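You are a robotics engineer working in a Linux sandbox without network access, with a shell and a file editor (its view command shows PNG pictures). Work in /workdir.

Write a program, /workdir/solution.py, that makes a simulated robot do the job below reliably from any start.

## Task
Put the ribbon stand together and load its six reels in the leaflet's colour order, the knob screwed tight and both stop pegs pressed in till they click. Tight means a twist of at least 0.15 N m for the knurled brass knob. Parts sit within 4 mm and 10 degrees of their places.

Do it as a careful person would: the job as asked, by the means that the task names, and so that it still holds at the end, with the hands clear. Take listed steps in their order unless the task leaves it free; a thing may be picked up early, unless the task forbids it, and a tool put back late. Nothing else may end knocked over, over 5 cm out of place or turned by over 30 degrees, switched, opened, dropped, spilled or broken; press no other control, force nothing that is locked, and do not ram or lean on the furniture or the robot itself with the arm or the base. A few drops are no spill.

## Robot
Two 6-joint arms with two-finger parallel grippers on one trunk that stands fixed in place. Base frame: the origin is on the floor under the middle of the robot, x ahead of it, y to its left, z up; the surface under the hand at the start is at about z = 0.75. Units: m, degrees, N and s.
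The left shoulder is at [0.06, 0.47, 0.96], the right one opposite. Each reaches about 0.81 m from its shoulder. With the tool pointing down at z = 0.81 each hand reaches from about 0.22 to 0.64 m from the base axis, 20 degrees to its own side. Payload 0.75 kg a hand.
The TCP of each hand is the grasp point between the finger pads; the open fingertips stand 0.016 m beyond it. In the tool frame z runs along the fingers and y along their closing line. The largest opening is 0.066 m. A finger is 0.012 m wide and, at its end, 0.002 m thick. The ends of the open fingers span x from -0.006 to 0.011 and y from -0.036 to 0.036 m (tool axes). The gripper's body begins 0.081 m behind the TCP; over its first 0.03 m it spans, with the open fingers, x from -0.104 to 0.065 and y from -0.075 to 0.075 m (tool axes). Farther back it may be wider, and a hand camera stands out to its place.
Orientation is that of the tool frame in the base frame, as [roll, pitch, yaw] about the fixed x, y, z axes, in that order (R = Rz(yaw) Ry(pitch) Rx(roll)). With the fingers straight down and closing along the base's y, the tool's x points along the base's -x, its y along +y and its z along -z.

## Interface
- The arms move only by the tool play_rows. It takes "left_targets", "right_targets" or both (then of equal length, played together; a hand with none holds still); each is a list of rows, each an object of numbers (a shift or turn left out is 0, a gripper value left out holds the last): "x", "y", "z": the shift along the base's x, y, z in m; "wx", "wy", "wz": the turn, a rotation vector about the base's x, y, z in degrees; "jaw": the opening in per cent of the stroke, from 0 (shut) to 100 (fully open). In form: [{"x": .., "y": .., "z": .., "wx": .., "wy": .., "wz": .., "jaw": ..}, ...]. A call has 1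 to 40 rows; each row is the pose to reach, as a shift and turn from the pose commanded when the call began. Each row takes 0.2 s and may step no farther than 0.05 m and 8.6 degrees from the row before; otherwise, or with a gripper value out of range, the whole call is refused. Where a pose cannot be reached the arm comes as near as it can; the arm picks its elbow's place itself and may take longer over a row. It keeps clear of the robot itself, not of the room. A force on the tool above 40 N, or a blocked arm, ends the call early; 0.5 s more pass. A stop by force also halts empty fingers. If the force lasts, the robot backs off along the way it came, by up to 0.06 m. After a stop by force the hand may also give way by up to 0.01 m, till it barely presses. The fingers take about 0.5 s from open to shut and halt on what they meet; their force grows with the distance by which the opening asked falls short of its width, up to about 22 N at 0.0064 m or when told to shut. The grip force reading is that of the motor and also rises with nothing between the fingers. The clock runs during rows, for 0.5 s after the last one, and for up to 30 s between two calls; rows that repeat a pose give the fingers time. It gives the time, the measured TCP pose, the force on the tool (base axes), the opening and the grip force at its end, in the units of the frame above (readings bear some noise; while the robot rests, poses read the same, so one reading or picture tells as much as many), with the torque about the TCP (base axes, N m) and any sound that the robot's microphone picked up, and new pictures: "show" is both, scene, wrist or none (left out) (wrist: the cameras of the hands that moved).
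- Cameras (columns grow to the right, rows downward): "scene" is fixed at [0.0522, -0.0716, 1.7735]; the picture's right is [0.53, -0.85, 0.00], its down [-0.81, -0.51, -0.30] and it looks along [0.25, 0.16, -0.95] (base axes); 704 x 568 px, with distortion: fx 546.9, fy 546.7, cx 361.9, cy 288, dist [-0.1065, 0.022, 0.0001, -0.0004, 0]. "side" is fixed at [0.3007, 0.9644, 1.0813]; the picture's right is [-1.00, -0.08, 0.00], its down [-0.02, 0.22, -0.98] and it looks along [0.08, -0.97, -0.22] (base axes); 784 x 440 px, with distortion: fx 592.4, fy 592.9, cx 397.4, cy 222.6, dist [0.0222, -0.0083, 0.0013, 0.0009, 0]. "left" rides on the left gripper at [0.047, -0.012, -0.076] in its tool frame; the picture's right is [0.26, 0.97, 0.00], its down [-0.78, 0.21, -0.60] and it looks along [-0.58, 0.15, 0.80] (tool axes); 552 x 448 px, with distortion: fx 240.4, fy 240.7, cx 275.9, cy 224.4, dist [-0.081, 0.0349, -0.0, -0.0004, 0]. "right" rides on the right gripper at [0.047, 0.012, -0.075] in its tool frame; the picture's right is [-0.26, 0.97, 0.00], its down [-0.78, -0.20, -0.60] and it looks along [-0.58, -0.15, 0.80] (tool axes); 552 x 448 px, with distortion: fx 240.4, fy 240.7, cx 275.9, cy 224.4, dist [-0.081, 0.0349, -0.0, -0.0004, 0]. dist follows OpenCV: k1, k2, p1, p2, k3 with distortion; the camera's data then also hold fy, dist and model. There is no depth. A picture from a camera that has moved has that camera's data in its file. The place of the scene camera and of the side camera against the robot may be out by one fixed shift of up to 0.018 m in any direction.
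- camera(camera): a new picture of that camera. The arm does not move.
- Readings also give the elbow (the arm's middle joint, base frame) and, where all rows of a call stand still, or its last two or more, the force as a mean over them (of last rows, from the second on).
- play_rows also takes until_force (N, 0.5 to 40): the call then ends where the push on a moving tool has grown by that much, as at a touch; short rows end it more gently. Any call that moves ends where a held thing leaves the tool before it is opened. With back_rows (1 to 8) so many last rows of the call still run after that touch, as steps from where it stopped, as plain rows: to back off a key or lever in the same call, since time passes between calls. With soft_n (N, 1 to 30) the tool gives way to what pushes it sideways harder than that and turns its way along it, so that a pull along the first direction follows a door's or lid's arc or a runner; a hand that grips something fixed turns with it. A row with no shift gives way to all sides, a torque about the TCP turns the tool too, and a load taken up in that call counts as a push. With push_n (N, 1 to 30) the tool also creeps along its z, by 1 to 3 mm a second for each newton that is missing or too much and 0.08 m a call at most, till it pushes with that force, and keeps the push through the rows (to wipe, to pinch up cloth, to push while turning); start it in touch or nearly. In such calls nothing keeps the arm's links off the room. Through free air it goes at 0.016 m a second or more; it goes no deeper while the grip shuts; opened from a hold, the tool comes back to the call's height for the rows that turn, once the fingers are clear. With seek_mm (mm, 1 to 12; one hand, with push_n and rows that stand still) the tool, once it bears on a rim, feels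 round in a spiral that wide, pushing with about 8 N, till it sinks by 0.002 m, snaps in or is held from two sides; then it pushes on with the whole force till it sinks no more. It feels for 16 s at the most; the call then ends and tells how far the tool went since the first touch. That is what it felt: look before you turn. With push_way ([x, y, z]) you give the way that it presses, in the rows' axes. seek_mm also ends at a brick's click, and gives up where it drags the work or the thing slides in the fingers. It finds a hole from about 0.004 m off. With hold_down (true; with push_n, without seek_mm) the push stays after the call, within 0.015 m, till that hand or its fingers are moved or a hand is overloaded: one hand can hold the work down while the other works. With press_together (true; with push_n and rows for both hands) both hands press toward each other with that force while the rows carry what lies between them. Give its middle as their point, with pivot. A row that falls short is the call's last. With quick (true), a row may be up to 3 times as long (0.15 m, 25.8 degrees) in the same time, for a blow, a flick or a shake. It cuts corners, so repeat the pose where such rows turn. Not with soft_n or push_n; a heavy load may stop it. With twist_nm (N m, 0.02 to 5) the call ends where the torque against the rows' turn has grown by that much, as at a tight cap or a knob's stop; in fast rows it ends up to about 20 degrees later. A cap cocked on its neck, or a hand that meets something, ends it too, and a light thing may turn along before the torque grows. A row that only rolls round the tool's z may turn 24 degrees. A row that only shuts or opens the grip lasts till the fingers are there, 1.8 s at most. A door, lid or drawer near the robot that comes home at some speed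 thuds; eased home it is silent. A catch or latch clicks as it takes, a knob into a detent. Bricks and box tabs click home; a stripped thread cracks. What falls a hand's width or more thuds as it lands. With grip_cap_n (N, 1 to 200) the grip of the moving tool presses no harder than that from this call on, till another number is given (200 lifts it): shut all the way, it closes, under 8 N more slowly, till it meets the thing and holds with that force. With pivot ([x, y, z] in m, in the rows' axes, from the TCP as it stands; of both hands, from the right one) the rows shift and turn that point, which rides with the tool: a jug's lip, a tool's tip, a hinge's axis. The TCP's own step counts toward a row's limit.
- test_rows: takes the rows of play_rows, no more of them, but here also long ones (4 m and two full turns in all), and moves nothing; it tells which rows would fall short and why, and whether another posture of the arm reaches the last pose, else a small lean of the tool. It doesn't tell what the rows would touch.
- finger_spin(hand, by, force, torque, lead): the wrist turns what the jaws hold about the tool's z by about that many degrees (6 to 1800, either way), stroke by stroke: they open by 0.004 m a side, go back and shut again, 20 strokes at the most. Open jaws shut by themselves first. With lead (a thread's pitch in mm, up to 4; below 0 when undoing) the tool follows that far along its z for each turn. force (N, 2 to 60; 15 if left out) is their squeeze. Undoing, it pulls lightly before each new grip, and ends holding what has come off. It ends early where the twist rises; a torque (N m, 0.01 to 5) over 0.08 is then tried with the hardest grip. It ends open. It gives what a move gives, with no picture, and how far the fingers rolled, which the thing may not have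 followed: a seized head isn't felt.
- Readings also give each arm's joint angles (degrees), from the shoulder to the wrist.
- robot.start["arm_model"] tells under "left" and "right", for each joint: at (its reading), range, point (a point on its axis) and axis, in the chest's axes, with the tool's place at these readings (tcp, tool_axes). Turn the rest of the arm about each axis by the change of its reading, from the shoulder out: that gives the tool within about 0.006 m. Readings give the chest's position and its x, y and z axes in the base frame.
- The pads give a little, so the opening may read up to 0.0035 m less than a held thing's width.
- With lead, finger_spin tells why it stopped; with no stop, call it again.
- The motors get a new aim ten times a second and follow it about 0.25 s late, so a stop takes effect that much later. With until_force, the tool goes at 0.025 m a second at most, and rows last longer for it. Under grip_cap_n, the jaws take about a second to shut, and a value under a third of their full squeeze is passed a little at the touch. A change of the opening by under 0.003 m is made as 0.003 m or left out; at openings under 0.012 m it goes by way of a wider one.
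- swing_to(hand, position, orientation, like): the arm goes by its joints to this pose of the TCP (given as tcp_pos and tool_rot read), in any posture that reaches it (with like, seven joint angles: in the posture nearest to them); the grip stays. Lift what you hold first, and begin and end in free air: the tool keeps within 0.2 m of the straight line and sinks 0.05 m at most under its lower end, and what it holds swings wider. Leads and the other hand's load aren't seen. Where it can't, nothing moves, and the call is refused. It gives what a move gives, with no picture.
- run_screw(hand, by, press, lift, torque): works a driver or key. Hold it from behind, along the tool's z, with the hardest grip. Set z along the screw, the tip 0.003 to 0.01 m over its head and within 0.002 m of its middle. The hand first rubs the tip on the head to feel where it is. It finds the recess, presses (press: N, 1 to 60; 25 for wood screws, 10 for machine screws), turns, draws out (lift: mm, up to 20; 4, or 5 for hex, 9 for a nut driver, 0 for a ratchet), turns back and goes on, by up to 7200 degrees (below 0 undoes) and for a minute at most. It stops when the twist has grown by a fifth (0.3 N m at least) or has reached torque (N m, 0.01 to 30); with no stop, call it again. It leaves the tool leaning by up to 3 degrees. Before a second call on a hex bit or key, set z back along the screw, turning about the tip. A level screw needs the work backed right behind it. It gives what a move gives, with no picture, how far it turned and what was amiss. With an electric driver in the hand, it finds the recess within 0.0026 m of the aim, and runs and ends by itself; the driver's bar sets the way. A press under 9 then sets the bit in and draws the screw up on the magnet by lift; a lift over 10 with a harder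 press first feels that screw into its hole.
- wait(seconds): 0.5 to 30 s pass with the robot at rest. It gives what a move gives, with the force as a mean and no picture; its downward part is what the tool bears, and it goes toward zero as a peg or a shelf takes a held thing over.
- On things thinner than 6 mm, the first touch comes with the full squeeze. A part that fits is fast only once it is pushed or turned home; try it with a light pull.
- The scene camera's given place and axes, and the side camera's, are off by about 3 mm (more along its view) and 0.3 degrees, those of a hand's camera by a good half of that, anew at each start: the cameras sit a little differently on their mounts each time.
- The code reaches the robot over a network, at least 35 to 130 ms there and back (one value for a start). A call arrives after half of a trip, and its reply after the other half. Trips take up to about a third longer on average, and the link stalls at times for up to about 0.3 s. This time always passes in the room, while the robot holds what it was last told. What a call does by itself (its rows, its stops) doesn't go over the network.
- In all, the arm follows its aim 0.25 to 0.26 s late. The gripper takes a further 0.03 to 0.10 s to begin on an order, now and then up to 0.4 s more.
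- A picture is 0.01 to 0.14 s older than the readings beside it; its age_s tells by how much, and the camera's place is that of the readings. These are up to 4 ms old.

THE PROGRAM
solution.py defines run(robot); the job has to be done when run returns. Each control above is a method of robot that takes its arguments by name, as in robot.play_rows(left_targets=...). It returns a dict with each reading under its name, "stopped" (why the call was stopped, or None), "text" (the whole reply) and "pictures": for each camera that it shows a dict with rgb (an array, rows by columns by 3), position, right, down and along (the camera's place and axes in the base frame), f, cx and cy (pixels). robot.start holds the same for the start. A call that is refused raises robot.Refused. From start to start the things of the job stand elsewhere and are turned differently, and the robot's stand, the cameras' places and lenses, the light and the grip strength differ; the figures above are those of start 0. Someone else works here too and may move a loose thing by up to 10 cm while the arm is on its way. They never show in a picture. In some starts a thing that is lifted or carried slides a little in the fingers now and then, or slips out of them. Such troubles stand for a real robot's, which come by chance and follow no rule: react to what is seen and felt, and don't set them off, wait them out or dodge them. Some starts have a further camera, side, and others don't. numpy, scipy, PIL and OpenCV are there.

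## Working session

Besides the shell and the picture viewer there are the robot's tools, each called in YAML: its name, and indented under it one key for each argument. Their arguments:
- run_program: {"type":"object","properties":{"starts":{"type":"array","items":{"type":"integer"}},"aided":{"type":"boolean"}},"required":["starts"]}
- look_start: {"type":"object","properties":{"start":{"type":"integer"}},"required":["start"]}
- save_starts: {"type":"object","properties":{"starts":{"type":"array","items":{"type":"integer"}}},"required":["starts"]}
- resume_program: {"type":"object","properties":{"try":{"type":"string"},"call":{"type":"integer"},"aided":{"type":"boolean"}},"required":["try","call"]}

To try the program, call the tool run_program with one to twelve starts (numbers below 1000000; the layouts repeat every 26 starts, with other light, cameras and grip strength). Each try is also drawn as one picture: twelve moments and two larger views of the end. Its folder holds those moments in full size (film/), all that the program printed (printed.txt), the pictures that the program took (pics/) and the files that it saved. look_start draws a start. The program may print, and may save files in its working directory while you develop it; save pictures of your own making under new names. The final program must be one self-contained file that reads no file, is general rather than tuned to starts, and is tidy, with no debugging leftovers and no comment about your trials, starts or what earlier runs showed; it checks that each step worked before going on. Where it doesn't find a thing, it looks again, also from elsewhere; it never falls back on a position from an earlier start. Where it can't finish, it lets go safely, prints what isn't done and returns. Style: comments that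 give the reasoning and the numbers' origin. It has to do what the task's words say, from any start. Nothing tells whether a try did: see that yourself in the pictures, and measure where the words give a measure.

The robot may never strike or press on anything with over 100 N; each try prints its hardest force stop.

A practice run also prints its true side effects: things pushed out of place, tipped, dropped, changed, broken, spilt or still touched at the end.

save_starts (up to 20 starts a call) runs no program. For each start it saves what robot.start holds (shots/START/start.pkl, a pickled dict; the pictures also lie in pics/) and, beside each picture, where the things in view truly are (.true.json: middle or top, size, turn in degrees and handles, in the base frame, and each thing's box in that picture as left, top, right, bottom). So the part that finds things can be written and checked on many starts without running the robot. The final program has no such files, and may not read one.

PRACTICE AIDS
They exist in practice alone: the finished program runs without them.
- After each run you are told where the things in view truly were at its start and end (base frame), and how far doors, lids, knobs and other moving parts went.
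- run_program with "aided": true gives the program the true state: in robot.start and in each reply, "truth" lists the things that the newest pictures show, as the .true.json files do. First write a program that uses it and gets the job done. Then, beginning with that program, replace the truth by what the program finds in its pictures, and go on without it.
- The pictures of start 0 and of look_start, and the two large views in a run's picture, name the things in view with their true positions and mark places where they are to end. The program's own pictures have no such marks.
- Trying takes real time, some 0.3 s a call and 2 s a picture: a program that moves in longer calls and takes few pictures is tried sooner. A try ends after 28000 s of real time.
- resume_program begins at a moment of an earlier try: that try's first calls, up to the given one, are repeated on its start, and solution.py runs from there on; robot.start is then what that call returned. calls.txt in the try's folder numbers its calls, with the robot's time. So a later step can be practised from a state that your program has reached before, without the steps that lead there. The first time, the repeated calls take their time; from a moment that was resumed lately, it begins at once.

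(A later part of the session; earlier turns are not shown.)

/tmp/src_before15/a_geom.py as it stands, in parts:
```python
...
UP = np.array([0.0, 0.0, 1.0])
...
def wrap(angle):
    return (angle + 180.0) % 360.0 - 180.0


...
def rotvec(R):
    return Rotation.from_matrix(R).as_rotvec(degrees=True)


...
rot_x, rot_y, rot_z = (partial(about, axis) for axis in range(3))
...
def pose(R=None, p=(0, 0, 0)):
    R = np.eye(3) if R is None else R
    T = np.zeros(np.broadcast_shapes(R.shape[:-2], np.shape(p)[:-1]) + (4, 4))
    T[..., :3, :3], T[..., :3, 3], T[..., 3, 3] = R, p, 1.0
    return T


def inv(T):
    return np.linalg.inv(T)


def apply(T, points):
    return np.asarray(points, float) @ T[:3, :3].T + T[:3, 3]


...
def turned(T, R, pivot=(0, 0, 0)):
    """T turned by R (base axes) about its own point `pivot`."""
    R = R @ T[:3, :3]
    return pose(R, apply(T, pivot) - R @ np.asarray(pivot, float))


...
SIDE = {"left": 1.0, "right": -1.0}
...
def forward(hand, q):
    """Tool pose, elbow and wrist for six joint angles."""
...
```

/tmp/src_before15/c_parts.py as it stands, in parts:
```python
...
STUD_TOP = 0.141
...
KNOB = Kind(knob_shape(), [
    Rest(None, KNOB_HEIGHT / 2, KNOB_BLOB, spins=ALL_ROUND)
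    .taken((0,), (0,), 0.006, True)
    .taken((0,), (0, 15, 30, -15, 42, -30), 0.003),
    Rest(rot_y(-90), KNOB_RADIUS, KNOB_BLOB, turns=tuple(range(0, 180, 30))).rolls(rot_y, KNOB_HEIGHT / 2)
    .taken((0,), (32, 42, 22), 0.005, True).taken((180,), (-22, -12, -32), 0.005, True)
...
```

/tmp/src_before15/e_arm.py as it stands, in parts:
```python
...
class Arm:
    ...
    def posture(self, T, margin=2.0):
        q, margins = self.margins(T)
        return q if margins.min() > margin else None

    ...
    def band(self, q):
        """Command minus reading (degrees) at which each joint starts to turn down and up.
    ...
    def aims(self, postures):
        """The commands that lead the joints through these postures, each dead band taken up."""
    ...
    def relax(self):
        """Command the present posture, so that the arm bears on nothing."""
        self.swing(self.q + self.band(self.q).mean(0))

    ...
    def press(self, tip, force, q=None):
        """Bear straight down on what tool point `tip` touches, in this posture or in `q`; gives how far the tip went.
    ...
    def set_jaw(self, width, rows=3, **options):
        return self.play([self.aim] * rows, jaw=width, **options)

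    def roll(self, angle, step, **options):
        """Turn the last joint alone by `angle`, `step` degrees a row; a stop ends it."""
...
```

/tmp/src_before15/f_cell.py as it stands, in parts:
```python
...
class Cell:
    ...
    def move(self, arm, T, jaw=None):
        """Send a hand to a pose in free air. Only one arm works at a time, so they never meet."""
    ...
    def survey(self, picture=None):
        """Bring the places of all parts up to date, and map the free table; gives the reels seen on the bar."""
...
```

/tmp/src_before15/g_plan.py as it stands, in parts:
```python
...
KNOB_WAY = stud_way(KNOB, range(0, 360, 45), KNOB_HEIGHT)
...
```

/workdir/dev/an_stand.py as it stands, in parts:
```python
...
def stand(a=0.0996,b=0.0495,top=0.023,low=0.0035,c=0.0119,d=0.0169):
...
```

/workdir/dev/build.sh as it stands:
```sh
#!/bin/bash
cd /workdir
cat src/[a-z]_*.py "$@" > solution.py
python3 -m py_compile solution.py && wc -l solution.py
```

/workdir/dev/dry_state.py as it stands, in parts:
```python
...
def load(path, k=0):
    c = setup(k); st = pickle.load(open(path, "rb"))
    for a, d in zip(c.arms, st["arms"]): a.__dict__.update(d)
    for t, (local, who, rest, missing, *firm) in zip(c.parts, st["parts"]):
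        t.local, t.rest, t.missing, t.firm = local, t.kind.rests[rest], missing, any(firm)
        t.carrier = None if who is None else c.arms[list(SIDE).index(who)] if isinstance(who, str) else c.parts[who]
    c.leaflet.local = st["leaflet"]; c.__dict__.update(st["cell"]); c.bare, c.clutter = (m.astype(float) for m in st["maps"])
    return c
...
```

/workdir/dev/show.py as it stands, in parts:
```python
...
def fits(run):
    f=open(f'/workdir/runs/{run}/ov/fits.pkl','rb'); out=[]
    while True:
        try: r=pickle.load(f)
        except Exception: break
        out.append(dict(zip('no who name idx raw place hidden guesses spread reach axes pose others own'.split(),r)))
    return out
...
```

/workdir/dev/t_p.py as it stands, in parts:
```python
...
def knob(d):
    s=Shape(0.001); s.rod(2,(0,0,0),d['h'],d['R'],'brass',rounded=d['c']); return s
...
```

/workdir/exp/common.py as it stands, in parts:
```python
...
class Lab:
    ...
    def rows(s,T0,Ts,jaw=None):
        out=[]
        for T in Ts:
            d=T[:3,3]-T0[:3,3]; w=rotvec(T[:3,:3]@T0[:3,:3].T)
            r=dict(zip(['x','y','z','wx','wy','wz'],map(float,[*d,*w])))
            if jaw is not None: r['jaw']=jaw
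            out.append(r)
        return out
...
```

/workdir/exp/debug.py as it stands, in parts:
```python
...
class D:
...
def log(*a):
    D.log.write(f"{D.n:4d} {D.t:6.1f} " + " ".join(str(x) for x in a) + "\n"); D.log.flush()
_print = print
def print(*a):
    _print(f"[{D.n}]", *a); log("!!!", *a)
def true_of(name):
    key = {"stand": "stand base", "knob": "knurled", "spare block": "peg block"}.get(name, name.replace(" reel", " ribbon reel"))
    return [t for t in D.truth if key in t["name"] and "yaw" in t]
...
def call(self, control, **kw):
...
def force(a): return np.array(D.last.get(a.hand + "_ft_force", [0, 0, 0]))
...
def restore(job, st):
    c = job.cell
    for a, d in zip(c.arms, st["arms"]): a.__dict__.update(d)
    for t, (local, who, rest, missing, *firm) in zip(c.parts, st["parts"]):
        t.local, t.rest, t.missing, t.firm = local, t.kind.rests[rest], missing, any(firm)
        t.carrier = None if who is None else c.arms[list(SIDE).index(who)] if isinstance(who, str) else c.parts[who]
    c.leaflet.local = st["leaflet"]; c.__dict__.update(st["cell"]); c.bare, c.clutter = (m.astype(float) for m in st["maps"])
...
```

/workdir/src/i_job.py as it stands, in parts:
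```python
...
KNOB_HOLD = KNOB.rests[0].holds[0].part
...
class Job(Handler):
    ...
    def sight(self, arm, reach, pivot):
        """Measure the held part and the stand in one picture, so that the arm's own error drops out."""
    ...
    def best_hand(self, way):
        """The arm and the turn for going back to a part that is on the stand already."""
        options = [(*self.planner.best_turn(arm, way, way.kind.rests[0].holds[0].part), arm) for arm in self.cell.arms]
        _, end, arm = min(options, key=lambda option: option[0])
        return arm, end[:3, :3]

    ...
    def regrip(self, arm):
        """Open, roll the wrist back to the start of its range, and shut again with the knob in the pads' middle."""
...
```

resume_program:
  try: "058_start309"
  call: 105
  aided: true

```text
start 309: the program ran to its end; ended at 521 s after 196 calls; force stops 0; side effects: none; picture: runs/059_start309/film.png
truly, at the start (base frame, m): ribbon stand base middle [0.425, 0.09, 0.82], turned -91.0 degrees; cross bar middle [0.216, 0.118, 0.758], turned -101.0 degrees; purple ribbon reel middle [0.301, 0.185, 0.762], turned -126.0 degrees; blue ribbon reel middle [0.336, 0.401, 0.762], turned 145.0 degrees; green ribbon reel middle [0.488, -0.069, 0.762], turned -148.0 degrees; yellow ribbon reel middle [0.313, 0.294, 0.762], turned 117.0 degrees; pink ribbon reel middle [0.265, -0.122, 0.762], turned 19.0 degrees; red ribbon reel middle [0.447, -0.177, 0.762], turned -9.0 degrees; knurled brass knob middle [0.406, -0.067, 0.758], turned 24.0 degrees; stop peg middle [0.284, -0.056, 0.756], turned 158.0 degrees; stop peg middle [0.207, -0.198, 0.756], turned -86.0 degrees; peg block middle [0.3, 0.025, 0.758], turned -90.0 degrees; ribbon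 stand leaflet middle [0.65, 0.112, 0.883], turned -89.0 degrees; spacer strip middle [0.32, -0.35, 0.754], turned -88.0 degrees; spacer strip middle [0.32, -0.403, 0.754], turned -91.0 degrees; purple album page middle [0.495, -0.34, 0.77], turned -89.0 degrees
truly, at the end (base frame, m): ribbon stand base middle [0.492, 0.154, 0.82], turned -93.0 degrees; cross bar middle [0.492, 0.154, 0.873], turned 87.0 degrees; purple ribbon reel middle [0.301, 0.185, 0.762], turned -126.0 degrees; blue ribbon reel middle [0.336, 0.401, 0.762], turned 145.0 degrees; green ribbon reel middle [0.488, -0.069, 0.762], turned -148.0 degrees; yellow ribbon reel middle [0.313, 0.294, 0.762], turned 117.0 degrees; pink ribbon reel middle [0.265, -0.122, 0.762], turned 19.0 degrees; red ribbon reel middle [0.447, -0.177, 0.762], turned -9.0 degrees; knurled brass knob middle [0.492, 0.154, 0.889], turned -118.0 degrees; stop peg middle [0.284, -0.056, 0.756], turned 158.0 degrees; stop peg middle [0.207, -0.198, 0.756], turned -86.0 degrees; ribbon stand leaflet middle [0.65, 0.112, 0.883], turned -89.0 degrees; peg block middle [0.3, 0.025, 0.758], turned -90.0 degrees; album back board middle [0.32, -0.65, 0.788], turned -90.0 degrees; spacer strip middle [0.32, -0.509, 0.754], turned -92.0 degrees; spacer strip middle [0.32, -0.456, 0.754], turned -89.0 degrees
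calls 300 t 520 cpu 5
```

```bash
cd /workdir; grep -E "regrip|wind|pressed 8|!!!|PICK" runs/059_start309/log.txt | tail -42 | cut -c1-170
```

```text
 110  216.9 PICK knob right tilt 0 cost 0.1 at [408.6 -66.8 758.3] final True
 137  268.1 PICK knob left tilt 0 cost 0.1 at [240.3  -1.3 758.5] final True
 183  332.1   wind 5 q6 -162 tq -0.02 F [ 5.6 -2.4 10. ] w 0.022 [498.3 153.4 895.9] h 145.5
 193  344.5   regrip stand [496.6 153.9 751.4] -90.7 knob in tool [ 4.5  0.5 14.5] TRUE [  0.   0. 145.] y-165 t0 [0.494, 0.153, 0.82] y-90 t0
 194  350.2   wind 5 q6 3 tq 0.04 F [-10.2   9.    8.8] w 0.0217 [498.5 154.9 896.8] h 145.1
 195  355.5   wind 5 q6 -158 tq 0.03 F [ 3.2 -2.6  5.3] w 0.0217 [497.5 154.2 894. ] h 145.1
 204  366.6   regrip stand [496.3 154.4 751.4] -90.6 knob in tool [ 4.2  0.1 14.5] TRUE [  0.   0. 144.] y-120 t0 [0.494, 0.153, 0.82] y-90 t0
 205  372.3   wind 5 q6 4 tq 0.01 F [-10.9   8.5   8.6] w 0.0217 [496.3 154.3 895. ] h 144.2
 206  377.5   wind 5 q6 -157 tq 0.03 F [ 6.9 -4.5  7.9] w 0.0217 [496.6 154.2 893.7] h 144.2
 215  388.8   regrip stand [496.6 153.6 751.3] -91.1 knob in tool [ 3.6  0.3 14. ] TRUE [  0.   0. 143.] y-88 t0 [0.493, 0.153, 0.82] y-91 t0
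 216  394.4   wind 5 q6 4 tq 0.02 F [-11.    8.4   9.6] w 0.0217 [497.1 154.3 893.5] h 143.3
 217  399.7   wind 5 q6 -157 tq 0.12 F [0.7 1.1 4. ] w 0.0215 [497.2 154.  891.5] h 143.3
 226  411.0   regrip stand [495.8 154.3 751.1] -91.2 knob in tool [ 4.9  0.2 14.5] TRUE [  0.  -0. 142.] y-58 t0 [0.494, 0.153, 0.82] y-91 t0
 227  416.7   wind 5 q6 4 tq 0.05 F [-4.3  4.4 10.3] w 0.0217 [497.5 153.7 892.9] h 142.4
 228  422.7   wind 5 q6 -157 tq 0.02 F [ 4.8 -3.1  9.2] w 0.0217 [495.3 154.4 891.7] h 142.4
 237  434.1   regrip stand [496.8 153.7 751.5] -91.6 knob in tool [ 4.2  0.  14.1] TRUE [  0.   0. 141.] y-27 t0 [0.493, 0.153, 0.82] y-91 t0
 238  439.5   wind 5 q6 4 tq 0.07 F [-14.6  11.    7.8] w 0.0217 [496.8 153.9 891.4] h 141.5
 239  444.7   wind 5 q6 -157 tq 0.01 F [ 5.7 -3.3  8. ] w 0.0215 [496.8 154.  890.1] h 141.5
 248  456.1   regrip stand [495.7 154.2 751.4] -91.6 knob in tool [ 4.2  0.4 14. ] TRUE [  0.   0. 140.] y2 t0 [0.493, 0.153, 0.82] y-91 t0
 249  461.3   wind 5 q6 3 tq 0.06 F [-6.   5.8 10.3] w 0.0217 [496.6 154.2 890.5] h 140.6
 250  466.7   wind 5 q6 -158 tq 0.05 F [ 6.8 -5.7  7.7] w 0.0215 [496.7 154.2 888.8] h 140.6
 259  478.1   regrip stand [495.9 154.4 751.4] -91.8 knob in tool [ 4.9  0.4 14.3] TRUE [  0.   0. 140.] y32 t0 [0.493, 0.153, 0.82] y-91 t0
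 261  482.6   wind 5 q6 89 tq -0.06 F [ 4.9 -3.9  3.4] w 0.0215 [497.  154.7 887.8] h 139.7
 271  492.2   regrip stand [496.7 153.8 750.8] -91.5 knob in tool [ 4.   0.2 13.7] TRUE [  0.   0. 139.] y-23 t0 [0.493, 0.153, 0.82] y-91 t0
 272  493.1   pressed 8 [-0.2  0.1 -2. ] F [ 6.6 -4.8 13.3] tq 0.06 w 22.2 0
 273  494.0   pressed 8 [-0.1 -0.1 -3. ] F [ 8.5 -4.7 13.7] tq 0.03 w 22.0 0
 286  506.4   regrip stand [496.8 153.3 751.2] -91.6 knob in tool [ 5.7 -0.2 13.8] TRUE [  0.   0. 139.] y-25 t0 [0.493, 0.153, 0.82] y-91 t0
 287  507.3   pressed 8 [-0.  -0.4 -1.6] F [ 0.5 -0.5  7.3] tq 0.12 w 22.2 0
 288  508.2   pressed 8 [-0.3 -0.6 -1.9] F [ 1.5 -0.1  8.2] tq 0.11 w 22.2 0
 289  509.1   pressed 8 [-0.4 -0.8 -2.3] F [ 5.1 -4.6 10.4] tq 0.06 w 22.0 0
 290  510.0   pressed 8 [-0.7 -1.1 -2.7] F [ 5.3 -3.8  9.2] tq 0.04 w 22.0 0
 291  510.9   pressed 8 [-0.8 -1.3 -3.2] F [ 5.8 -4.3 11. ] tq 0.14 w 21.7 0
```

```bash
cd /workdir; grep -E "regrip|wind|pressed|!!!|END" runs/059_start309/log.txt | tail -22 | cut -c1-170
```

```text
 261  482.6   wind 5 q6 89 tq -0.06 F [ 4.9 -3.9  3.4] w 0.0215 [497.  154.7 887.8] h 139.7
 271  492.2   regrip stand [496.7 153.8 750.8] -91.5 knob in tool [ 4.   0.2 13.7] TRUE [  0.   0. 139.] y-23 t0 [0.493, 0.153, 0.82] y-91 t0
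 272  493.1   pressed 8 [-0.2  0.1 -2. ] F [ 6.6 -4.8 13.3] tq 0.06 w 22.2 0
 273  494.0   pressed 8 [-0.1 -0.1 -3. ] F [ 8.5 -4.7 13.7] tq 0.03 w 22.0 0
 274  494.9   pressed 6 [-0.3 -0.3 -3.3] F [ 0.6 -0.1  5.9] tq 0.09 w 21.7 0
 275  495.8   pressed 6 [-0.9 -0.1 -3.5] F [ 4.  -1.9  7.4] tq 0.11 w 21.7 0
 276  496.6   pressed 6 [-1.1 -0.2 -3.6] F [ 1.4 -1.1  7.6] tq 0.22 w 21.5 0
 277  497.6   pressed 6 [-1.3 -0.3 -3.8] F [ 2.2 -0.6  6.8] tq 0.31 w 21.7 0
 278  498.6   pressed 6 [-1.3 -0.3 -4. ] F [ 0.6 -0.4  6.4] tq 0.23 w 21.7 0
 279  499.5   pressed 6 [-1.6 -0.3 -4.1] F [ 0.8 -0.9  6.3] tq 0.24 w 22.0 0
 286  506.4   regrip stand [496.8 153.3 751.2] -91.6 knob in tool [ 5.7 -0.2 13.8] TRUE [  0.   0. 139.] y-25 t0 [0.493, 0.153, 0.82] y-91 t0
 287  507.3   pressed 8 [-0.  -0.4 -1.6] F [ 0.5 -0.5  7.3] tq 0.12 w 22.2 0
 288  508.2   pressed 8 [-0.3 -0.6 -1.9] F [ 1.5 -0.1  8.2] tq 0.11 w 22.2 0
 289  509.1   pressed 8 [-0.4 -0.8 -2.3] F [ 5.1 -4.6 10.4] tq 0.06 w 22.0 0
 290  510.0   pressed 8 [-0.7 -1.1 -2.7] F [ 5.3 -3.8  9.2] tq 0.04 w 22.0 0
 291  510.9   pressed 8 [-0.8 -1.3 -3.2] F [ 5.8 -4.3 11. ] tq 0.14 w 21.7 0
 292  511.7   pressed 6 [-0.8 -1.4 -3.5] F [-0.1  0.5  5.9] tq 0.23 w 21.7 0
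 293  512.6   pressed 6 [-1.1 -1.5 -3.6] F [-1.2  0.2  5.1] tq 0.27 w 21.7 0
 294  513.5   pressed 6 [-1.2 -1.4 -3.6] F [-0.9  0.3  6.4] tq 0.23 w 21.7 0
 295  514.4   pressed 6 [-1.5 -1.5 -3.7] F [-0.8 -0.4  6.6] tq 0.21 w 22.0 0
 296  515.3   pressed 6 [-1.8 -1.7 -4.1] F [-0.4  0.2  6. ] tq 0.18 w 22.0 0
 300  520.3 END [np.float64(-21.0), np.float64(-238.5), np.float64(222.9), np.float64(-130.4), np.float64(287.5), np.float64(332.9)] [array([ 220.6, -196.7, -117. ]), arr
```

```bash
cd /workdir; ls exp; ls runs/059_start309 runs/059_start309/pics | head -20; f=$(ls runs/059_start309/pics/*.true.json 2>/dev/null | tail -1); echo $f; [ -n "$f" ] && python3 -c "
import json,sys
for t in json.load(open('$f')):
    if 'knob' in str(t): print(t)"; ls notes* *.md 2>/dev/null
```

```text
common.py
debug.py
e1.py
e10.py
e11.py
e12.py
e13.py
e14.py
e15.py
e16.py
e17.py
e18.py
e19.py
e2.py
e20.py
e3.py
e4.py
e5.py
e6.py
e7.py
e8.py
e9.py
k1.py
k2.py
k3.py
k4.py
k5.py
lab.py
p1.py
p2.py
p3.py
p4.py
p5.py
s1.py
slip.py
runs/059_start309:
calls.txt
film
film.png
log.txt
ov
pics
printed.txt
solution.py

runs/059_start309/pics:
130_left.json
130_left.png
131_right.json
131_right.png
133_scene.json
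133_scene.png
136_right.json
136_right.png
143_right.json
```

```bash
cd /workdir; wc exp/k*.py; cat exp/k5.py | head -70
```

```text
  19  139 1291 exp/k1.py
  14  124  970 exp/k2.py
  24  148 1379 exp/k3.py
  22  120 1226 exp/k4.py
  24  177 1701 exp/k5.py
 103  708 6567 total

def resumed(robot, path):
    os.makedirs("ov", exist_ok=True); D.log = open("log.txt", "w"); D.fits = open("ov/fits.pkl", "wb")
    st = pickle.load(open(path, "rb"))
    robot.start = robot.wait(seconds=0.5); robot.start["pictures"] = {h: robot.camera(camera=h)["pictures"][h] for h in SIDE}
    job = Job(Cell(robot)); keep = [(a.q, a.aim, a.width) for a in job.cell.arms]; restore(job, st)
    for a, k in zip(job.cell.arms, keep): a.q, a.aim, a.width = k
    return job
def ends(job):
    D.truth = job.cell.robot.camera(camera="scene")["truth"]
    b = true_of("cross bar")[0]; B = pose(rot_z(true_of("stand")[0]["yaw"]), b["centre"]); B = pose(rot_z(b["yaw"] + 180 * (abs(wrap(b["yaw"] - bearing(B[:3, 0]))) > 90)), b["centre"])
    _print("TRUE", vec(*[apply(inv(B), true_of(c + " reel")[0]["centre"])[0] * 1000 for c in job.cell.order]), true_rel("stand"))
wrap_method(Job, "slide_reel", before=lambda s, r, x: _print("slide", r.name, f"{x*1000:.1f}", vec(*[s.cell.reels[c].local[0, 3] * 1000 for c in s.cell.order])), after=lambda s, *a: ends(s))
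def run(robot):
    job = resumed(robot, "/workdir/runs/043_start61/ov/state_0735.pkl"); cell = job.cell
    peg = next(p for p in cell.pegs if p.carrier is None); peg.firm = True
    peg.put(cell.bar.pose @ pose(None, (PEG_HOLE, 0, ROD_RADIUS + PEG_HEAD / 2)), cell.bar)
    try:
        ends(job); job.attempt("check", job.check_reels, 2)
        for k, shift in ((3, -0.004), (2, -0.005), (5, 0.003), (4, -0.007)):
            job.slide_reel(cell.reels[cell.order[k]], shift); job.attempt("check", job.check_reels, 2)
    except Exception:
        log(traceback.format_exc()); _print(traceback.format_exc()[-600:])
    _print("calls", D.n)
```

```bash
cd /workdir; cat > exp/k6.py <<'E'

def resumed(robot, path):
    os.makedirs("ov", exist_ok=True); D.log = open("log.txt", "w"); D.fits = open("ov/fits.pkl", "wb")
    st = pickle.load(open(path, "rb"))
    robot.start = robot.wait(seconds=0.5); robot.start["pictures"] = {h: robot.camera(camera=h)["pictures"][h] for h in SIDE}
    job = Job(Cell(robot)); keep = [(a.q, a.aim, a.width) for a in job.cell.arms]; restore(job, st)
    for a, k in zip(job.cell.arms, keep): a.q, a.aim, a.width = k
    return job
def run(robot):
    job = resumed(robot, "/workdir/runs/058_start309/ov/state_0432.pkl"); cell = job.cell; stand = cell.stand
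    try:
        cell.survey()
        arm, turn = job.best_hand(KNOB_WAY)
        cell.move(arm, stand.pose @ pose(turn, (STUD_TOP + 0.04) * UP) @ inv(KNOB_HOLD), KNOB.opening)
        arm.way_out = arm.pose
        job.sight(arm, 0.02, STUD_TOP * UP)
        def state(tag):
            D.truth = robot.camera(camera=arm.hand)["truth"]; k = true_of("knob")[0]; s = true_of("stand")[0]
            _print(tag, f"q6 {arm.q[5]:.1f} tq {arm.torque[2]:.2f} F", force(arm), "knob", wrap(k["yaw"] - s["yaw"]), "stand", s["yaw"], f"z {apply(arm.pose, KNOB_HOLD[:3,3])[2]*1000:.1f}")
        def turn_by(step, n, f):
            middle = (inv(arm.pose) @ cell.knob.pose)[:3, 3] * (1, 0, 1)
            for _ in range(n):
                arm.press(middle, f, arm.posture(arm.pose @ turned(np.eye(4), rot_z(step), middle))); state(step)
        job.regrip(arm); arm.set_jaw(KNOB.opening); arm.roll(-60 * SIDE[arm.hand], 20); arm.set_jaw(0.0); state("grip")
        _print([t for t in D.truth if "knob" in t["name"]])
        turn_by(-2.5, 16, 4); turn_by(2.5, 30, 4); turn_by(-2.5, 14, 4)
    except Exception:
        log(traceback.format_exc()); _print(traceback.format_exc()[-600:])
E
dev/build.sh exp/debug.py exp/k6.py
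```

```text
2911 solution.py
```

resume_program:
  try: "059_start309"
  call: 300
  aided: true

```text
start 309: the program ran to its end; ended at 606 s after 142 calls; force stops 0; side effects: reel bar is still touched; reel knob is still touched; picture: runs/060_start309/film.png
truly, at the start (base frame, m): ribbon stand base middle [0.425, 0.09, 0.82], turned -91.0 degrees; cross bar middle [0.216, 0.118, 0.758], turned -101.0 degrees; purple ribbon reel middle [0.301, 0.185, 0.762], turned -126.0 degrees; blue ribbon reel middle [0.336, 0.401, 0.762], turned 145.0 degrees; green ribbon reel middle [0.488, -0.069, 0.762], turned -148.0 degrees; yellow ribbon reel middle [0.313, 0.294, 0.762], turned 117.0 degrees; pink ribbon reel middle [0.265, -0.122, 0.762], turned 19.0 degrees; red ribbon reel middle [0.447, -0.177, 0.762], turned -9.0 degrees; knurled brass knob middle [0.406, -0.067, 0.758], turned 24.0 degrees; stop peg middle [0.284, -0.056, 0.756], turned 158.0 degrees; stop peg middle [0.207, -0.198, 0.756], turned -86.0 degrees; peg block middle [0.3, 0.025, 0.758], turned -90.0 degrees; ribbon stand leaflet middle [0.65, 0.112, 0.883], turned -89.0 degrees; spacer strip middle [0.32, -0.35, 0.754], turned -88.0 degrees; spacer strip middle [0.32, -0.403, 0.754], turned -91.0 degrees; purple album page middle [0.495, -0.34, 0.77], turned -89.0 degrees
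truly, at the end (base frame, m): ribbon stand base middle [0.488, 0.156, 0.82], turned -95.0 degrees; cross bar middle [0.488, 0.156, 0.873], turned 85.0 degrees; purple ribbon reel middle [0.301, 0.185, 0.762], turned -126.0 degrees; blue ribbon reel middle [0.336, 0.401, 0.762], turned 145.0 degrees; green ribbon reel middle [0.488, -0.069, 0.762], turned -148.0 degrees; yellow ribbon reel middle [0.313, 0.294, 0.762], turned 117.0 degrees; pink ribbon reel middle [0.265, -0.122, 0.762], turned 19.0 degrees; red ribbon reel middle [0.447, -0.177, 0.762], turned -9.0 degrees; knurled brass knob middle [0.488, 0.156, 0.889], turned -97.0 degrees; stop peg middle [0.284, -0.056, 0.756], turned 158.0 degrees; stop peg middle [0.207, -0.198, 0.756], turned -86.0 degrees; ribbon stand leaflet middle [0.65, 0.112, 0.883], turned -89.0 degrees; peg block middle [0.3, 0.025, 0.758], turned -90.0 degrees; album back board middle [0.32, -0.65, 0.788], turned -90.0 degrees; spacer strip middle [0.32, -0.509, 0.754], turned -92.0 degrees; spacer strip middle [0.32, -0.456, 0.754], turned -89.0 degrees
0 z 887.7
2.5 q6 116.9 tq 0.26 F [-4.   2.4  3.1] knob -15.0 stand -95.0 z 887.7
2.5 q6 115.5 tq 0.17 F [ 6.2 -4.4  9.7] knob -15.0 stand -95.0 z 887.5
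2.5 q6 113.8 tq 0.18 F [ 4.9 -4.2  8.3] knob -15.0 stand -95.0 z 887.4
2.5 q6 112.1 tq 0.14 F [ 5.9 -4.3  9.4] knob -15.0 stand -95.0 z 887.2
2.5 q6 110.5 tq 0.13 F [ 5.8 -4.1  9.7] knob -15.0 stand -95.0 z 887.0
2.5 q6 108.8 tq 0.15 F [ 6.2 -4.5  8.9] knob -15.0 stand -95.0 z 886.7
2.5 q6 107.0 tq 0.11 F [ 6.7 -5.5  8.4] knob -15.0 stand -95.0 z 886.4
2.5 q6 105.4 tq 0.10 F [ 6.2 -4.1  9.8] knob -15.0 stand -95.0 z 886.2
2.5 q6 104.0 tq 0.13 F [-3.6  2.2  2.3] knob -15.0 stand -95.0 z 886.2
2.5 q6 102.2 tq 0.05 F [ 6.8 -5.4  9.2] knob -15.0 stand -95.0 z 885.9
2.5 q6 100.2 tq 0.06 F [ 5.7 -4.3  9.1] knob -15.0 stand -95.0 z 885.8
2.5 q6 98.5 tq 0.10 F [-2.3  0.9  4.4] knob -15.0 stand -95.0 z 885.6
2.5 q6 96.8 tq 0.11 F [-2.2  1.1  5.2] knob -16.0 stand -95.0 z 885.5
2.5 q6 94.8 tq 0.10 F [ 6.3 -4.5 10.5] knob -17.0 stand -95.0 z 885.5
2.5 q6 93.4 tq 0.15 F [-3.9  1.9  3.7] knob -18.0 stand -95.0 z 885.5
2.5 q6 91.4 tq 0.18 F [ 6.3 -6.8 10.1] knob -19.0 stand -95.0 z 885.4
2.5 q6 89.9 tq 0.14 F [ 6.6 -4.7 10.4] knob -21.0 stand -95.0 z 885.4
2.5 q6 88.3 tq 0.19 F [-3.   0.8  3.9] knob -22.0 stand -95.0 z 885.5
2.5 q6 86.8 tq 0.15 F [ 7.3 -5.5 10.8] knob -24.0 stand -95.0 z 885.4
2.5 q6 85.5 tq 0.17 F [ 8.  -6.  10.9] knob -25.0 stand -95.0 z 885.4
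2.5 q6 83.9 tq 0.19 F [ 7.2 -5.7 10.2] knob -26.0 stand -95.0 z 885.5
-2.5 q6 85.3 tq -0.17 F [ 4.3 -2.3  8.8] knob -25.0 stand -95.0 z 885.5
-2.5 q6 86.9 tq -0.13 F [-2.1  1.2  1.9] knob -23.0 stand -95.0 z 885.6
-2.5 q6 88.4 tq -0.15 F [ 9.3 -7.3 11.9] knob -21.0 stand -95.0 z 885.5
-2.5 q6 90.1 tq -0.13 F [ 8.6 -6.2 11.3] knob -20.0 stand -95.0 z 885.5
-2.5 q6 92.0 tq -0.14 F [ 4.  -1.7 10.3] knob -18.0 stand -95.0 z 885.5
-2.5 q6 93.7 tq -0.19 F [ 9.8 -5.3 11.4] knob -17.0 stand -95.0 z 885.6
-2.5 q6 95.5 tq -0.21 F [ 9.6 -6.7 12.4] knob -15.0 stand -95.0 z 885.6
-2.5 q6 97.1 tq -0.19 F [ 6.1 -3.8  8.6] knob -13.0 stand -95.0 z 885.7
-2.5 q6 98.9 tq -0.14 F [-2.4  1.9  3.2] knob -11.0 stand -95.0 z 885.6
-2.5 q6 100.5 tq -0.17 F [10.9 -7.2 12. ] knob -10.0 stand -95.0 z 885.5
-2.5 q6 102.2 tq -0.15 F [ 7.1 -5.6 11.1] knob -8.0 stand -95.0 z 885.5
-2.5 q6 104.0 tq -0.17 F [ 3.5 -1.   9.6] knob -6.0 stand -95.0 z 885.5
-2.5 q6 105.8 tq -0.15 F [ 2.7 -1.1  8.6] knob -4.0 stand -95.0 z 885.5
-2.5 q6 107.7 tq -0.13 F [ 8.8 -6.1 11.4] knob -2.0 stand -95.0 z 885.5
```

```bash
cd /workdir; head -38 runs/060_start309/printed.txt | cut -c1-400
```

```text
grip q6 103.8 tq 0.00 F [10.9 -7.5  0.6] knob -16.0 stand -95.0 z 891.1
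[{'name': 'knurled brass knob', 'centre': [0.487, 0.156, 0.89], 'size': [0.023, 0.023, 0.017], 'yaw': -111.0, 'tilt': 0, 'foot_top_z': [0.881, 0.898]}]
-2.5 q6 105.9 tq -0.13 F [ 4.6 -3.9  2.8] knob -16.0 stand -95.0 z 891.1
-2.5 q6 107.6 tq -0.14 F [-5.8  3.5 -0.5] knob -16.0 stand -95.0 z 890.9
-2.5 q6 109.8 tq -0.12 F [-4.5  4.2  0.8] knob -16.0 stand -95.0 z 890.3
-2.5 q6 112.0 tq -0.09 F [-0.6 -1.2  3.9] knob -16.0 stand -95.0 z 890.3
-2.5 q6 113.7 tq -0.08 F [-1.5  0.9  3.9] knob -16.0 stand -95.0 z 890.2
-2.5 q6 115.5 tq -0.08 F [0.3 0.5 6. ] knob -16.0 stand -95.0 z 890.1
-2.5 q6 117.6 tq -0.07 F [-1.5  0.8  4.9] knob -16.0 stand -95.0 z 890.0
-2.5 q6 119.6 tq -0.17 F [-1.5  1.6  5.3] knob -16.0 stand -95.0 z 889.9
-2.5 q6 121.2 tq -0.17 F [-2.2  1.5  4.4] knob -16.0 stand -95.0 z 889.9
-2.5 q6 122.9 tq -0.28 F [-1.6  1.   4.7] knob -15.0 stand -95.0 z 889.7
-2.5 q6 124.2 tq -0.25 F [ 2.7 -1.3  7.6] knob -15.0 stand -95.0 z 889.5
-2.5 q6 125.5 tq -0.22 F [ 3.3 -3.2  7.1] knob -15.0 stand -95.0 z 889.4
-2.5 q6 127.3 tq -0.21 F [ 8.4 -5.3 10.7] knob -15.0 stand -95.0 z 889.2
-2.5 q6 128.7 tq -0.27 F [-0.9  0.9  2.9] knob -14.0 stand -95.0 z 889.2
-2.5 q6 130.1 tq -0.20 F [-1.3  1.7  3.4] knob -14.0 stand -95.0 z 889.2
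-2.5 q6 131.4 tq -0.23 F [-2.2  0.7  4.3] knob -13.0 stand -95.0 z 889.1
2.5 q6 129.4 tq 0.10 F [ 6.5 -3.8  7.7] knob -13.0 stand -95.0 z 888.8
2.5 q6 127.5 tq 0.08 F [ 6.3 -5.   9.5] knob -13.0 stand -95.0 z 888.5
2.5 q6 125.9 tq 0.12 F [ 6.3 -4.5 10.4] knob -13.0 stand -95.0 z 888.3
2.5 q6 124.3 tq 0.19 F [-3.1  1.3  4.5] knob -14.0 stand -95.0 z 888.2
2.5 q6 123.0 tq 0.18 F [ 6.9 -4.7  9.9] knob -14.0 stand -95.0 z 888.1
2.5 q6 121.7 tq 0.16 F [ 7.  -4.7 10. ] knob -14.0 stand -95.0 z 888.0
2.5 q6 120.5 tq 0.26 F [ 5.6 -6.2  9.9] knob -14.0 stand -95.0 z 887.9
2.5 q6 119.2 tq 0.28 F [ 6.5 -4.7  9.6] knob -14.0 stand -95.0 z 887.8
2.5 q6 118.0 tq 0.25 F [ 6.4 -5.4 10.3] knob -14.0 stand -95.0 z 887.7
2.5 q6 116.9 tq 0.26 F [-4.   2.4  3.1] knob -15.0 stand -95.0 z 887.7
2.5 q6 115.5 tq 0.17 F [ 6.2 -4.4  9.7] knob -15.0 stand -95.0 z 887.5
2.5 q6 113.8 tq 0.18 F [ 4.9 -4.2  8.3] knob -15.0 stand -95.0 z 887.4
2.5 q6 112.1 tq 0.14 F [ 5.9 -4.3  9.4] knob -15.0 stand -95.0 z 887.2
2.5 q6 110.5 tq 0.13 F [ 5.8 -4.1  9.7] knob -15.0 stand -95.0 z 887.0
2.5 q6 108.8 tq 0.15 F [ 6.2 -4.5  8.9] knob -15.0 stand -95.0 z 886.7
2.5 q6 107.0 tq 0.11 F [ 6.7 -5.5  8.4] knob -15.0 stand -95.0 z 886.4
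2.5 q6 105.4 tq 0.10 F [ 6.2 -4.1  9.8] knob -15.0 stand -95.0 z 886.2
2.5 q6 104.0 tq 0.13 F [-3.6  2.2  2.3] knob -15.0 stand -95.0 z 886.2
2.5 q6 102.2 tq 0.05 F [ 6.8 -5.4  9.2] knob -15.0 stand -95.0 z 885.9
2.5 q6 100.2 tq 0.06 F [ 5.7 -4.3  9.1] knob -15.0 stand -95.0 z 885.8
```

```bash
cd /workdir; cat > exp/k7.py <<'E'

def resumed(robot, path):
    os.makedirs("ov", exist_ok=True); D.log = open("log.txt", "w"); D.fits = open("ov/fits.pkl", "wb")
    st = pickle.load(open(path, "rb"))
    robot.start = robot.wait(seconds=0.5); robot.start["pictures"] = {h: robot.camera(camera=h)["pictures"][h] for h in SIDE}
    job = Job(Cell(robot)); keep = [(a.q, a.aim, a.width) for a in job.cell.arms]; restore(job, st)
    for a, k in zip(job.cell.arms, keep): a.q, a.aim, a.width = k
    return job
def run(robot):
    job = resumed(robot, "/workdir/runs/058_start309/ov/state_0432.pkl"); cell = job.cell; stand = cell.stand
    try:
        cell.survey()
        arm, turn = job.best_hand(KNOB_WAY)
        def state(tag):
            r = robot.camera(camera=arm.hand); D.truth = r["truth"]; k = true_of("knob")[0]; s = true_of("stand")[0]
            _print(tag, f"q6 {arm.q[5]:.1f} tq {arm.torque[2]:.2f} F", force(arm), "knob", wrap(k["yaw"] - s["yaw"]), "stand", s["yaw"], f"z {apply(arm.pose, KNOB_HOLD[:3,3])[2]*1000:.1f} w {arm.width*1000:.1f} g", D.last[arm.hand + "_grasp_force"], k["foot_top_z"])
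        cell.move(arm, stand.pose @ pose(turn, (STUD_TOP + 0.04) * UP) @ inv(KNOB_HOLD), KNOB.opening)
        arm.way_out = arm.pose
        job.sight(arm, 0.02, STUD_TOP * UP); state("above")
        def creep(total, twist, step=0.5):
            T = arm.pose; middle = (inv(T) @ cell.knob.pose)[:3, 3] * (1, 0, 1)
            qs = [arm.posture(T @ turned(np.eye(4), rot_z(a), middle)) for a in np.sign(total) * np.arange(step, abs(total) + 0.01, step)]
            r = cell.call("play_rows", **{arm.hand + "_targets": rows_of(arm, arm.aims(qs))}, twist_nm=twist); arm.aim = arm.aims(qs)[-1] if not r["stopped"] else arm.q + arm.band(arm.q).mean(0)
            state(f"turn {total} limit {twist} -> {str(r['stopped'])[:90]}")
            if r["stopped"]: arm.relax()
            return r["stopped"]
        def rows_of(self, commands):
            start = forward(self.hand, self.aim)[0]; rows = []
            for command in commands:
                T = forward(self.hand, command)[0]
                rows.append(dict(zip(("x", "y", "z", "wx", "wy", "wz"), map(float, np.concatenate([T[:3, 3] - start[:3, 3], rotvec(T[:3, :3] @ start[:3, :3].T)])))))
            return rows
        job.regrip(arm); state("grip1"); arm.set_jaw(KNOB.opening); state("open"); arm.roll(-60 * SIDE[arm.hand], 20); state("rolled"); arm.set_jaw(0.0); state("grip2")
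        for tw in (0.05, 0.1, 0.15, 0.2, 0.25, 0.3, 0.4, 0.5):
            if not creep(-15, tw): break
        for k in range(3): creep(-15, 1.0)
        for tw in (0.05, 0.1, 0.15, 0.2, 0.25, 0.3, 0.4):
            for k in range(4):
                if creep(15, tw): break
    except Exception:
        log(traceback.format_exc()); _print(traceback.format_exc()[-600:])
E
dev/build.sh exp/debug.py exp/k7.py
```

```text
2924 solution.py
```

resume_program:
  try: "059_start309"
  call: 300
  aided: true

```text
start 309: the program ran to its end; ended at 748 s after 85 calls; force stops 0; side effects: none; picture: runs/061_start309/film.png
truly, at the start (base frame, m): ribbon stand base middle [0.425, 0.09, 0.82], turned -91.0 degrees; cross bar middle [0.216, 0.118, 0.758], turned -101.0 degrees; purple ribbon reel middle [0.301, 0.185, 0.762], turned -126.0 degrees; blue ribbon reel middle [0.336, 0.401, 0.762], turned 145.0 degrees; green ribbon reel middle [0.488, -0.069, 0.762], turned -148.0 degrees; yellow ribbon reel middle [0.313, 0.294, 0.762], turned 117.0 degrees; pink ribbon reel middle [0.265, -0.122, 0.762], turned 19.0 degrees; red ribbon reel middle [0.447, -0.177, 0.762], turned -9.0 degrees; knurled brass knob middle [0.406, -0.067, 0.758], turned 24.0 degrees; stop peg middle [0.284, -0.056, 0.756], turned 158.0 degrees; stop peg middle [0.207, -0.198, 0.756], turned -86.0 degrees; peg block middle [0.3, 0.025, 0.758], turned -90.0 degrees; ribbon stand leaflet middle [0.65, 0.112, 0.883], turned -89.0 degrees; spacer strip middle [0.32, -0.35, 0.754], turned -88.0 degrees; spacer strip middle [0.32, -0.403, 0.754], turned -91.0 degrees; purple album page middle [0.495, -0.34, 0.77], turned -89.0 degrees
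truly, at the end (base frame, m): ribbon stand base middle [0.491, 0.154, 0.82], turned -91.0 degrees; cross bar middle [0.491, 0.155, 0.873], turned 88.0 degrees; purple ribbon reel middle [0.301, 0.185, 0.762], turned -126.0 degrees; blue ribbon reel middle [0.336, 0.401, 0.762], turned 145.0 degrees; green ribbon reel middle [0.488, -0.069, 0.762], turned -148.0 degrees; yellow ribbon reel middle [0.313, 0.294, 0.762], turned 117.0 degrees; pink ribbon reel middle [0.265, -0.122, 0.762], turned 19.0 degrees; red ribbon reel middle [0.447, -0.177, 0.762], turned -9.0 degrees; knurled brass knob middle [0.491, 0.154, 0.889], turned -109.0 degrees; stop peg middle [0.284, -0.056, 0.756], turned 158.0 degrees; stop peg middle [0.207, -0.198, 0.756], turned -86.0 degrees; ribbon stand leaflet middle [0.65, 0.112, 0.883], turned -89.0 degrees; album back board middle [0.32, -0.65, 0.788], turned -90.0 degrees; spacer strip middle [0.32, -0.509, 0.754], turned -92.0 degrees; spacer strip middle [0.32, -0.456, 0.754], turned -89.0 degrees; blue album page middle [0.495, -0.65, 0.77], turned -89.0 degrees
n 15 limit 0.1 -> None q6 54.4 tq 0.07 F [0.5 1.4 1.5] knob -20.0 stand -90.0 z 885.5 w 19.0 g 21.8 [0.881, 0.898]
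turn 15 limit 0.15 -> stopped in row 26 (left hand): the held thing left the tool; the commanded pose is now the q6 42.8 tq 0.00 F [-1.3  1.2  0.3] knob -18.0 stand -91.0 z 885.2 w 0.0 g 14.3 [0.882, 0.9]
turn 15 limit 0.2 -> None q6 27.7 tq 0.04 F [ 8.3 -9.  -1.2] knob -18.0 stand -91.0 z 884.9 w 0.0 g 14.8 [0.882, 0.899]
turn 15 limit 0.2 -> None q6 12.2 tq 0.02 F [ 6.4 -6.8 -2.3] knob -18.0 stand -91.0 z 885.3 w 0.0 g 14.5 [0.882, 0.899]
turn 15 limit 0.2 -> None q6 -3.4 tq 0.05 F [ 3.6 -3.2 -1.7] knob -18.0 stand -91.0 z 886.4 w 0.0 g 14.4 [0.882, 0.9]
turn 15 limit 0.2 -> None q6 -18.9 tq 0.02 F [-1.8  0.6 -2.9] knob -18.0 stand -91.0 z 888.5 w 0.0 g 14.3 [0.882, 0.9]
turn 15 limit 0.25 -> None q6 -34.7 tq 0.02 F [-5.6  3.7 -3.4] knob -18.0 stand -91.0 z 891.9 w 0.0 g 14.4 [0.882, 0.899]
turn 15 limit 0.25 -> None q6 -51.2 tq 0.00 F [-3.   1.6 -1.4] knob -18.0 stand -91.0 z 897.5 w 0.0 g 14.3 [0.881, 0.898]
turn 15 limit 0.25 -> None q6 -67.2 tq 0.06 F [-7.5  6.2 -2.5] knob -18.0 stand -91.0 z 909.7 w 0.0 g 14.7 [0.881, 0.898]
turn 15 limit 0.25 -> None q6 -83.2 tq 0.01 F [-3.2  1.1  0.2] knob -18.0 stand -91.0 z 923.9 w 0.0 g 14.5 [0.881, 0.898]
turn 15 limit 0.3 -> None q6 -98.7 tq 0.03 F [-10.    7.5  -2.9] knob -18.0 stand -91.0 z 940.4 w 0.0 g 14.6 [0.881, 0.898]
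turn 15 limit 0.3 -> None q6 -114.2 tq 0.06 F [-1.7  1.4 -3.4] knob -18.0 stand -91.0 z 956.2 w 0.0 g 14.9 [0.881, 0.898]
turn 15 limit 0.3 -> None q6 -129.2 tq 0.01 F [ 6.3 -4.7  1.9] knob -18.0 stand -91.0 z 980.0 w 0.0 g 14.9 [0.881, 0.898]
turn 15 limit 0.3 -> None q6 -144.0 tq 0.02 F [-0.3 -1.1  0.7] knob -18.0 stand -91.0 z 1010.0 w 0.0 g 14.6 [0.881, 0.898]
turn 15 limit 0.4 -> None q6 -158.1 tq 0.00 F [ 3.2 -2.5  2.7] knob -18.0 stand -91.0 z 1039.8 w 0.0 g 14.2 [0.881, 0.898]
 rows_of(arm, arm.aims(qs))}, twist_nm=twist); arm.aim = arm.aims(qs)[-1] if not r["stopped"] else arm.q + arm.band(arm.q).mean(0)
                                                                      ~~~~~~~~^^^^
  File "solution.py", line 1215, in aims
    low, high = self.band(goal)
                ~~~~~~~~~^^^^^^
  File "solution.py", line 1206, in band
    _, elbow, wrist = forward(self.hand, q)
                      ~~~~~~~^^^^^^^^^^^^^^
  File "solution.py", line 146, in forward
    R = rot_z(-s * q[..., 0])
                   ~^^^^^^^^
TypeError: 'NoneType' object is not subscriptable
```

```bash
cd /workdir; head -20 runs/061_start309/printed.txt | cut -c1-260; grep ">>" runs/061_start309/log.txt | head -12 | cut -c1-400
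```

```text
above q6 -10.1 tq 0.01 F [-6.8  4.2  0. ] knob -16.0 stand -95.0 z 939.3 w 42.0 g 0.1 [0.881, 0.898]
grip1 q6 164.2 tq -0.01 F [10.9 -5.2  0. ] knob -16.0 stand -95.0 z 891.0 w 22.2 g 21.3 [0.881, 0.898]
open q6 164.2 tq 0.01 F [10.9 -7.1  0.4] knob -16.0 stand -95.0 z 891.4 w 42.3 g 0.0 [0.881, 0.898]
rolled q6 104.9 tq -0.04 F [12.1 -9.  -0.7] knob -16.0 stand -95.0 z 890.8 w 42.3 g 0.0 [0.881, 0.898]
grip2 q6 104.4 tq -0.02 F [11.1 -7.7  0.1] knob -16.0 stand -95.0 z 891.7 w 22.2 g 21.0 [0.882, 0.899]
turn -15 limit 0.05 -> stopped in row 7 (left hand): the torque grew by the amount asked; the commanded pose is n q6 107.1 tq 0.07 F [-4.2  2.4  0.1] knob -16.0 stand -93.0 z 890.9 w 22.2 g 21.0 [0.881, 0.898]
turn -15 limit 0.1 -> stopped in row 4 (left hand): the torque grew by the amount asked; the commanded pose is n q6 107.5 tq 0.06 F [-4.6  3.  -0.1] knob -16.0 stand -93.0 z 890.8 w 22.2 g 21.5 [0.881, 0.898]
turn -15 limit 0.15 -> None q6 122.3 tq -0.12 F [ 7.  -5.5 -0.2] knob -15.0 stand -93.0 z 891.0 w 21.7 g 20.8 [0.881, 0.898]
turn -15 limit 1.0 -> None q6 137.3 tq -0.05 F [ 6.8 -4.6  0. ] knob -11.0 stand -87.0 z 890.8 w 21.7 g 21.5 [0.881, 0.898]
turn -15 limit 1.0 -> None q6 152.0 tq -0.11 F [ 5.5 -2.7 -0.3] knob 0.0 stand -84.0 z 890.8 w 21.7 g 21.0 [0.881, 0.898]
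turn -15 limit 1.0 -> None q6 167.2 tq -0.01 F [10.1 -6.4 -0.8] knob 14.0 stand -82.0 z 891.1 w 21.7 g 20.9 [0.881, 0.898]
turn 15 limit 0.05 -> None q6 152.3 tq 0.07 F [ 4.1 -2.5  8.1] knob 5.0 stand -87.0 z 891.0 w 21.7 g 20.6 [0.881, 0.898]
turn 15 limit 0.05 -> None q6 138.0 tq 0.17 F [-8.7  5.9  0.1] knob -7.0 stand -87.0 z 890.8 w 21.7 g 20.8 [0.881, 0.898]
turn 15 limit 0.05 -> None q6 123.6 tq 0.19 F [-4.7  3.1  3.2] knob -13.0 stand -88.0 z 891.0 w 22.0 g 21.1 [0.881, 0.898]
turn 15 limit 0.05 -> None q6 109.0 tq 0.11 F [-2.9  2.9  1.3] knob -14.0 stand -88.0 z 890.0 w 22.0 g 20.8 [0.881, 0.898]
turn 15 limit 0.1 -> None q6 95.5 tq 0.33 F [-2.2  0.1  2. ] knob -15.0 stand -88.0 z 889.8 w 21.7 g 20.9 [0.881, 0.898]
turn 15 limit 0.1 -> None q6 81.5 tq 0.09 F [ 3.5 -4.5  8.1] knob -16.0 stand -88.0 z 888.8 w 21.5 g 20.5 [0.881, 0.898]
turn 15 limit 0.1 -> None q6 67.6 tq 0.08 F [-0.7  0.2  7.5] knob -16.0 stand -88.0 z 887.5 w 20.3 g 21.1 [0.881, 0.898]
turn 15 limit 0.1 -> None q6 54.4 tq 0.07 F [0.5 1.4 1.5] knob -20.0 stand -90.0 z 885.5 w 19.0 g 21.8 [0.881, 0.898]
turn 15 limit 0.15 -> stopped in row 26 (left hand): the held thing left the tool; the commanded pose is now the q6 42.8 tq 0.00 F [-1.3  1.2  0.3] knob -18.0 stand -91.0 z 885.2 w 0.0 g 14.3 [0.882, 0.9]
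  19  547.2   >> play_rows ['stopped in row 7 (left hand): the torque grew by the amount asked; the commanded pose is now the measured one']
  21  549.5   >> play_rows ['stopped in row 4 (left hand): the torque grew by the amount asked; the commanded pose is now the measured one']
  35  658.5   >> play_rows ['stopped in row 26 (left hand): the held thing left the tool; the commanded pose is now the measured one']
```

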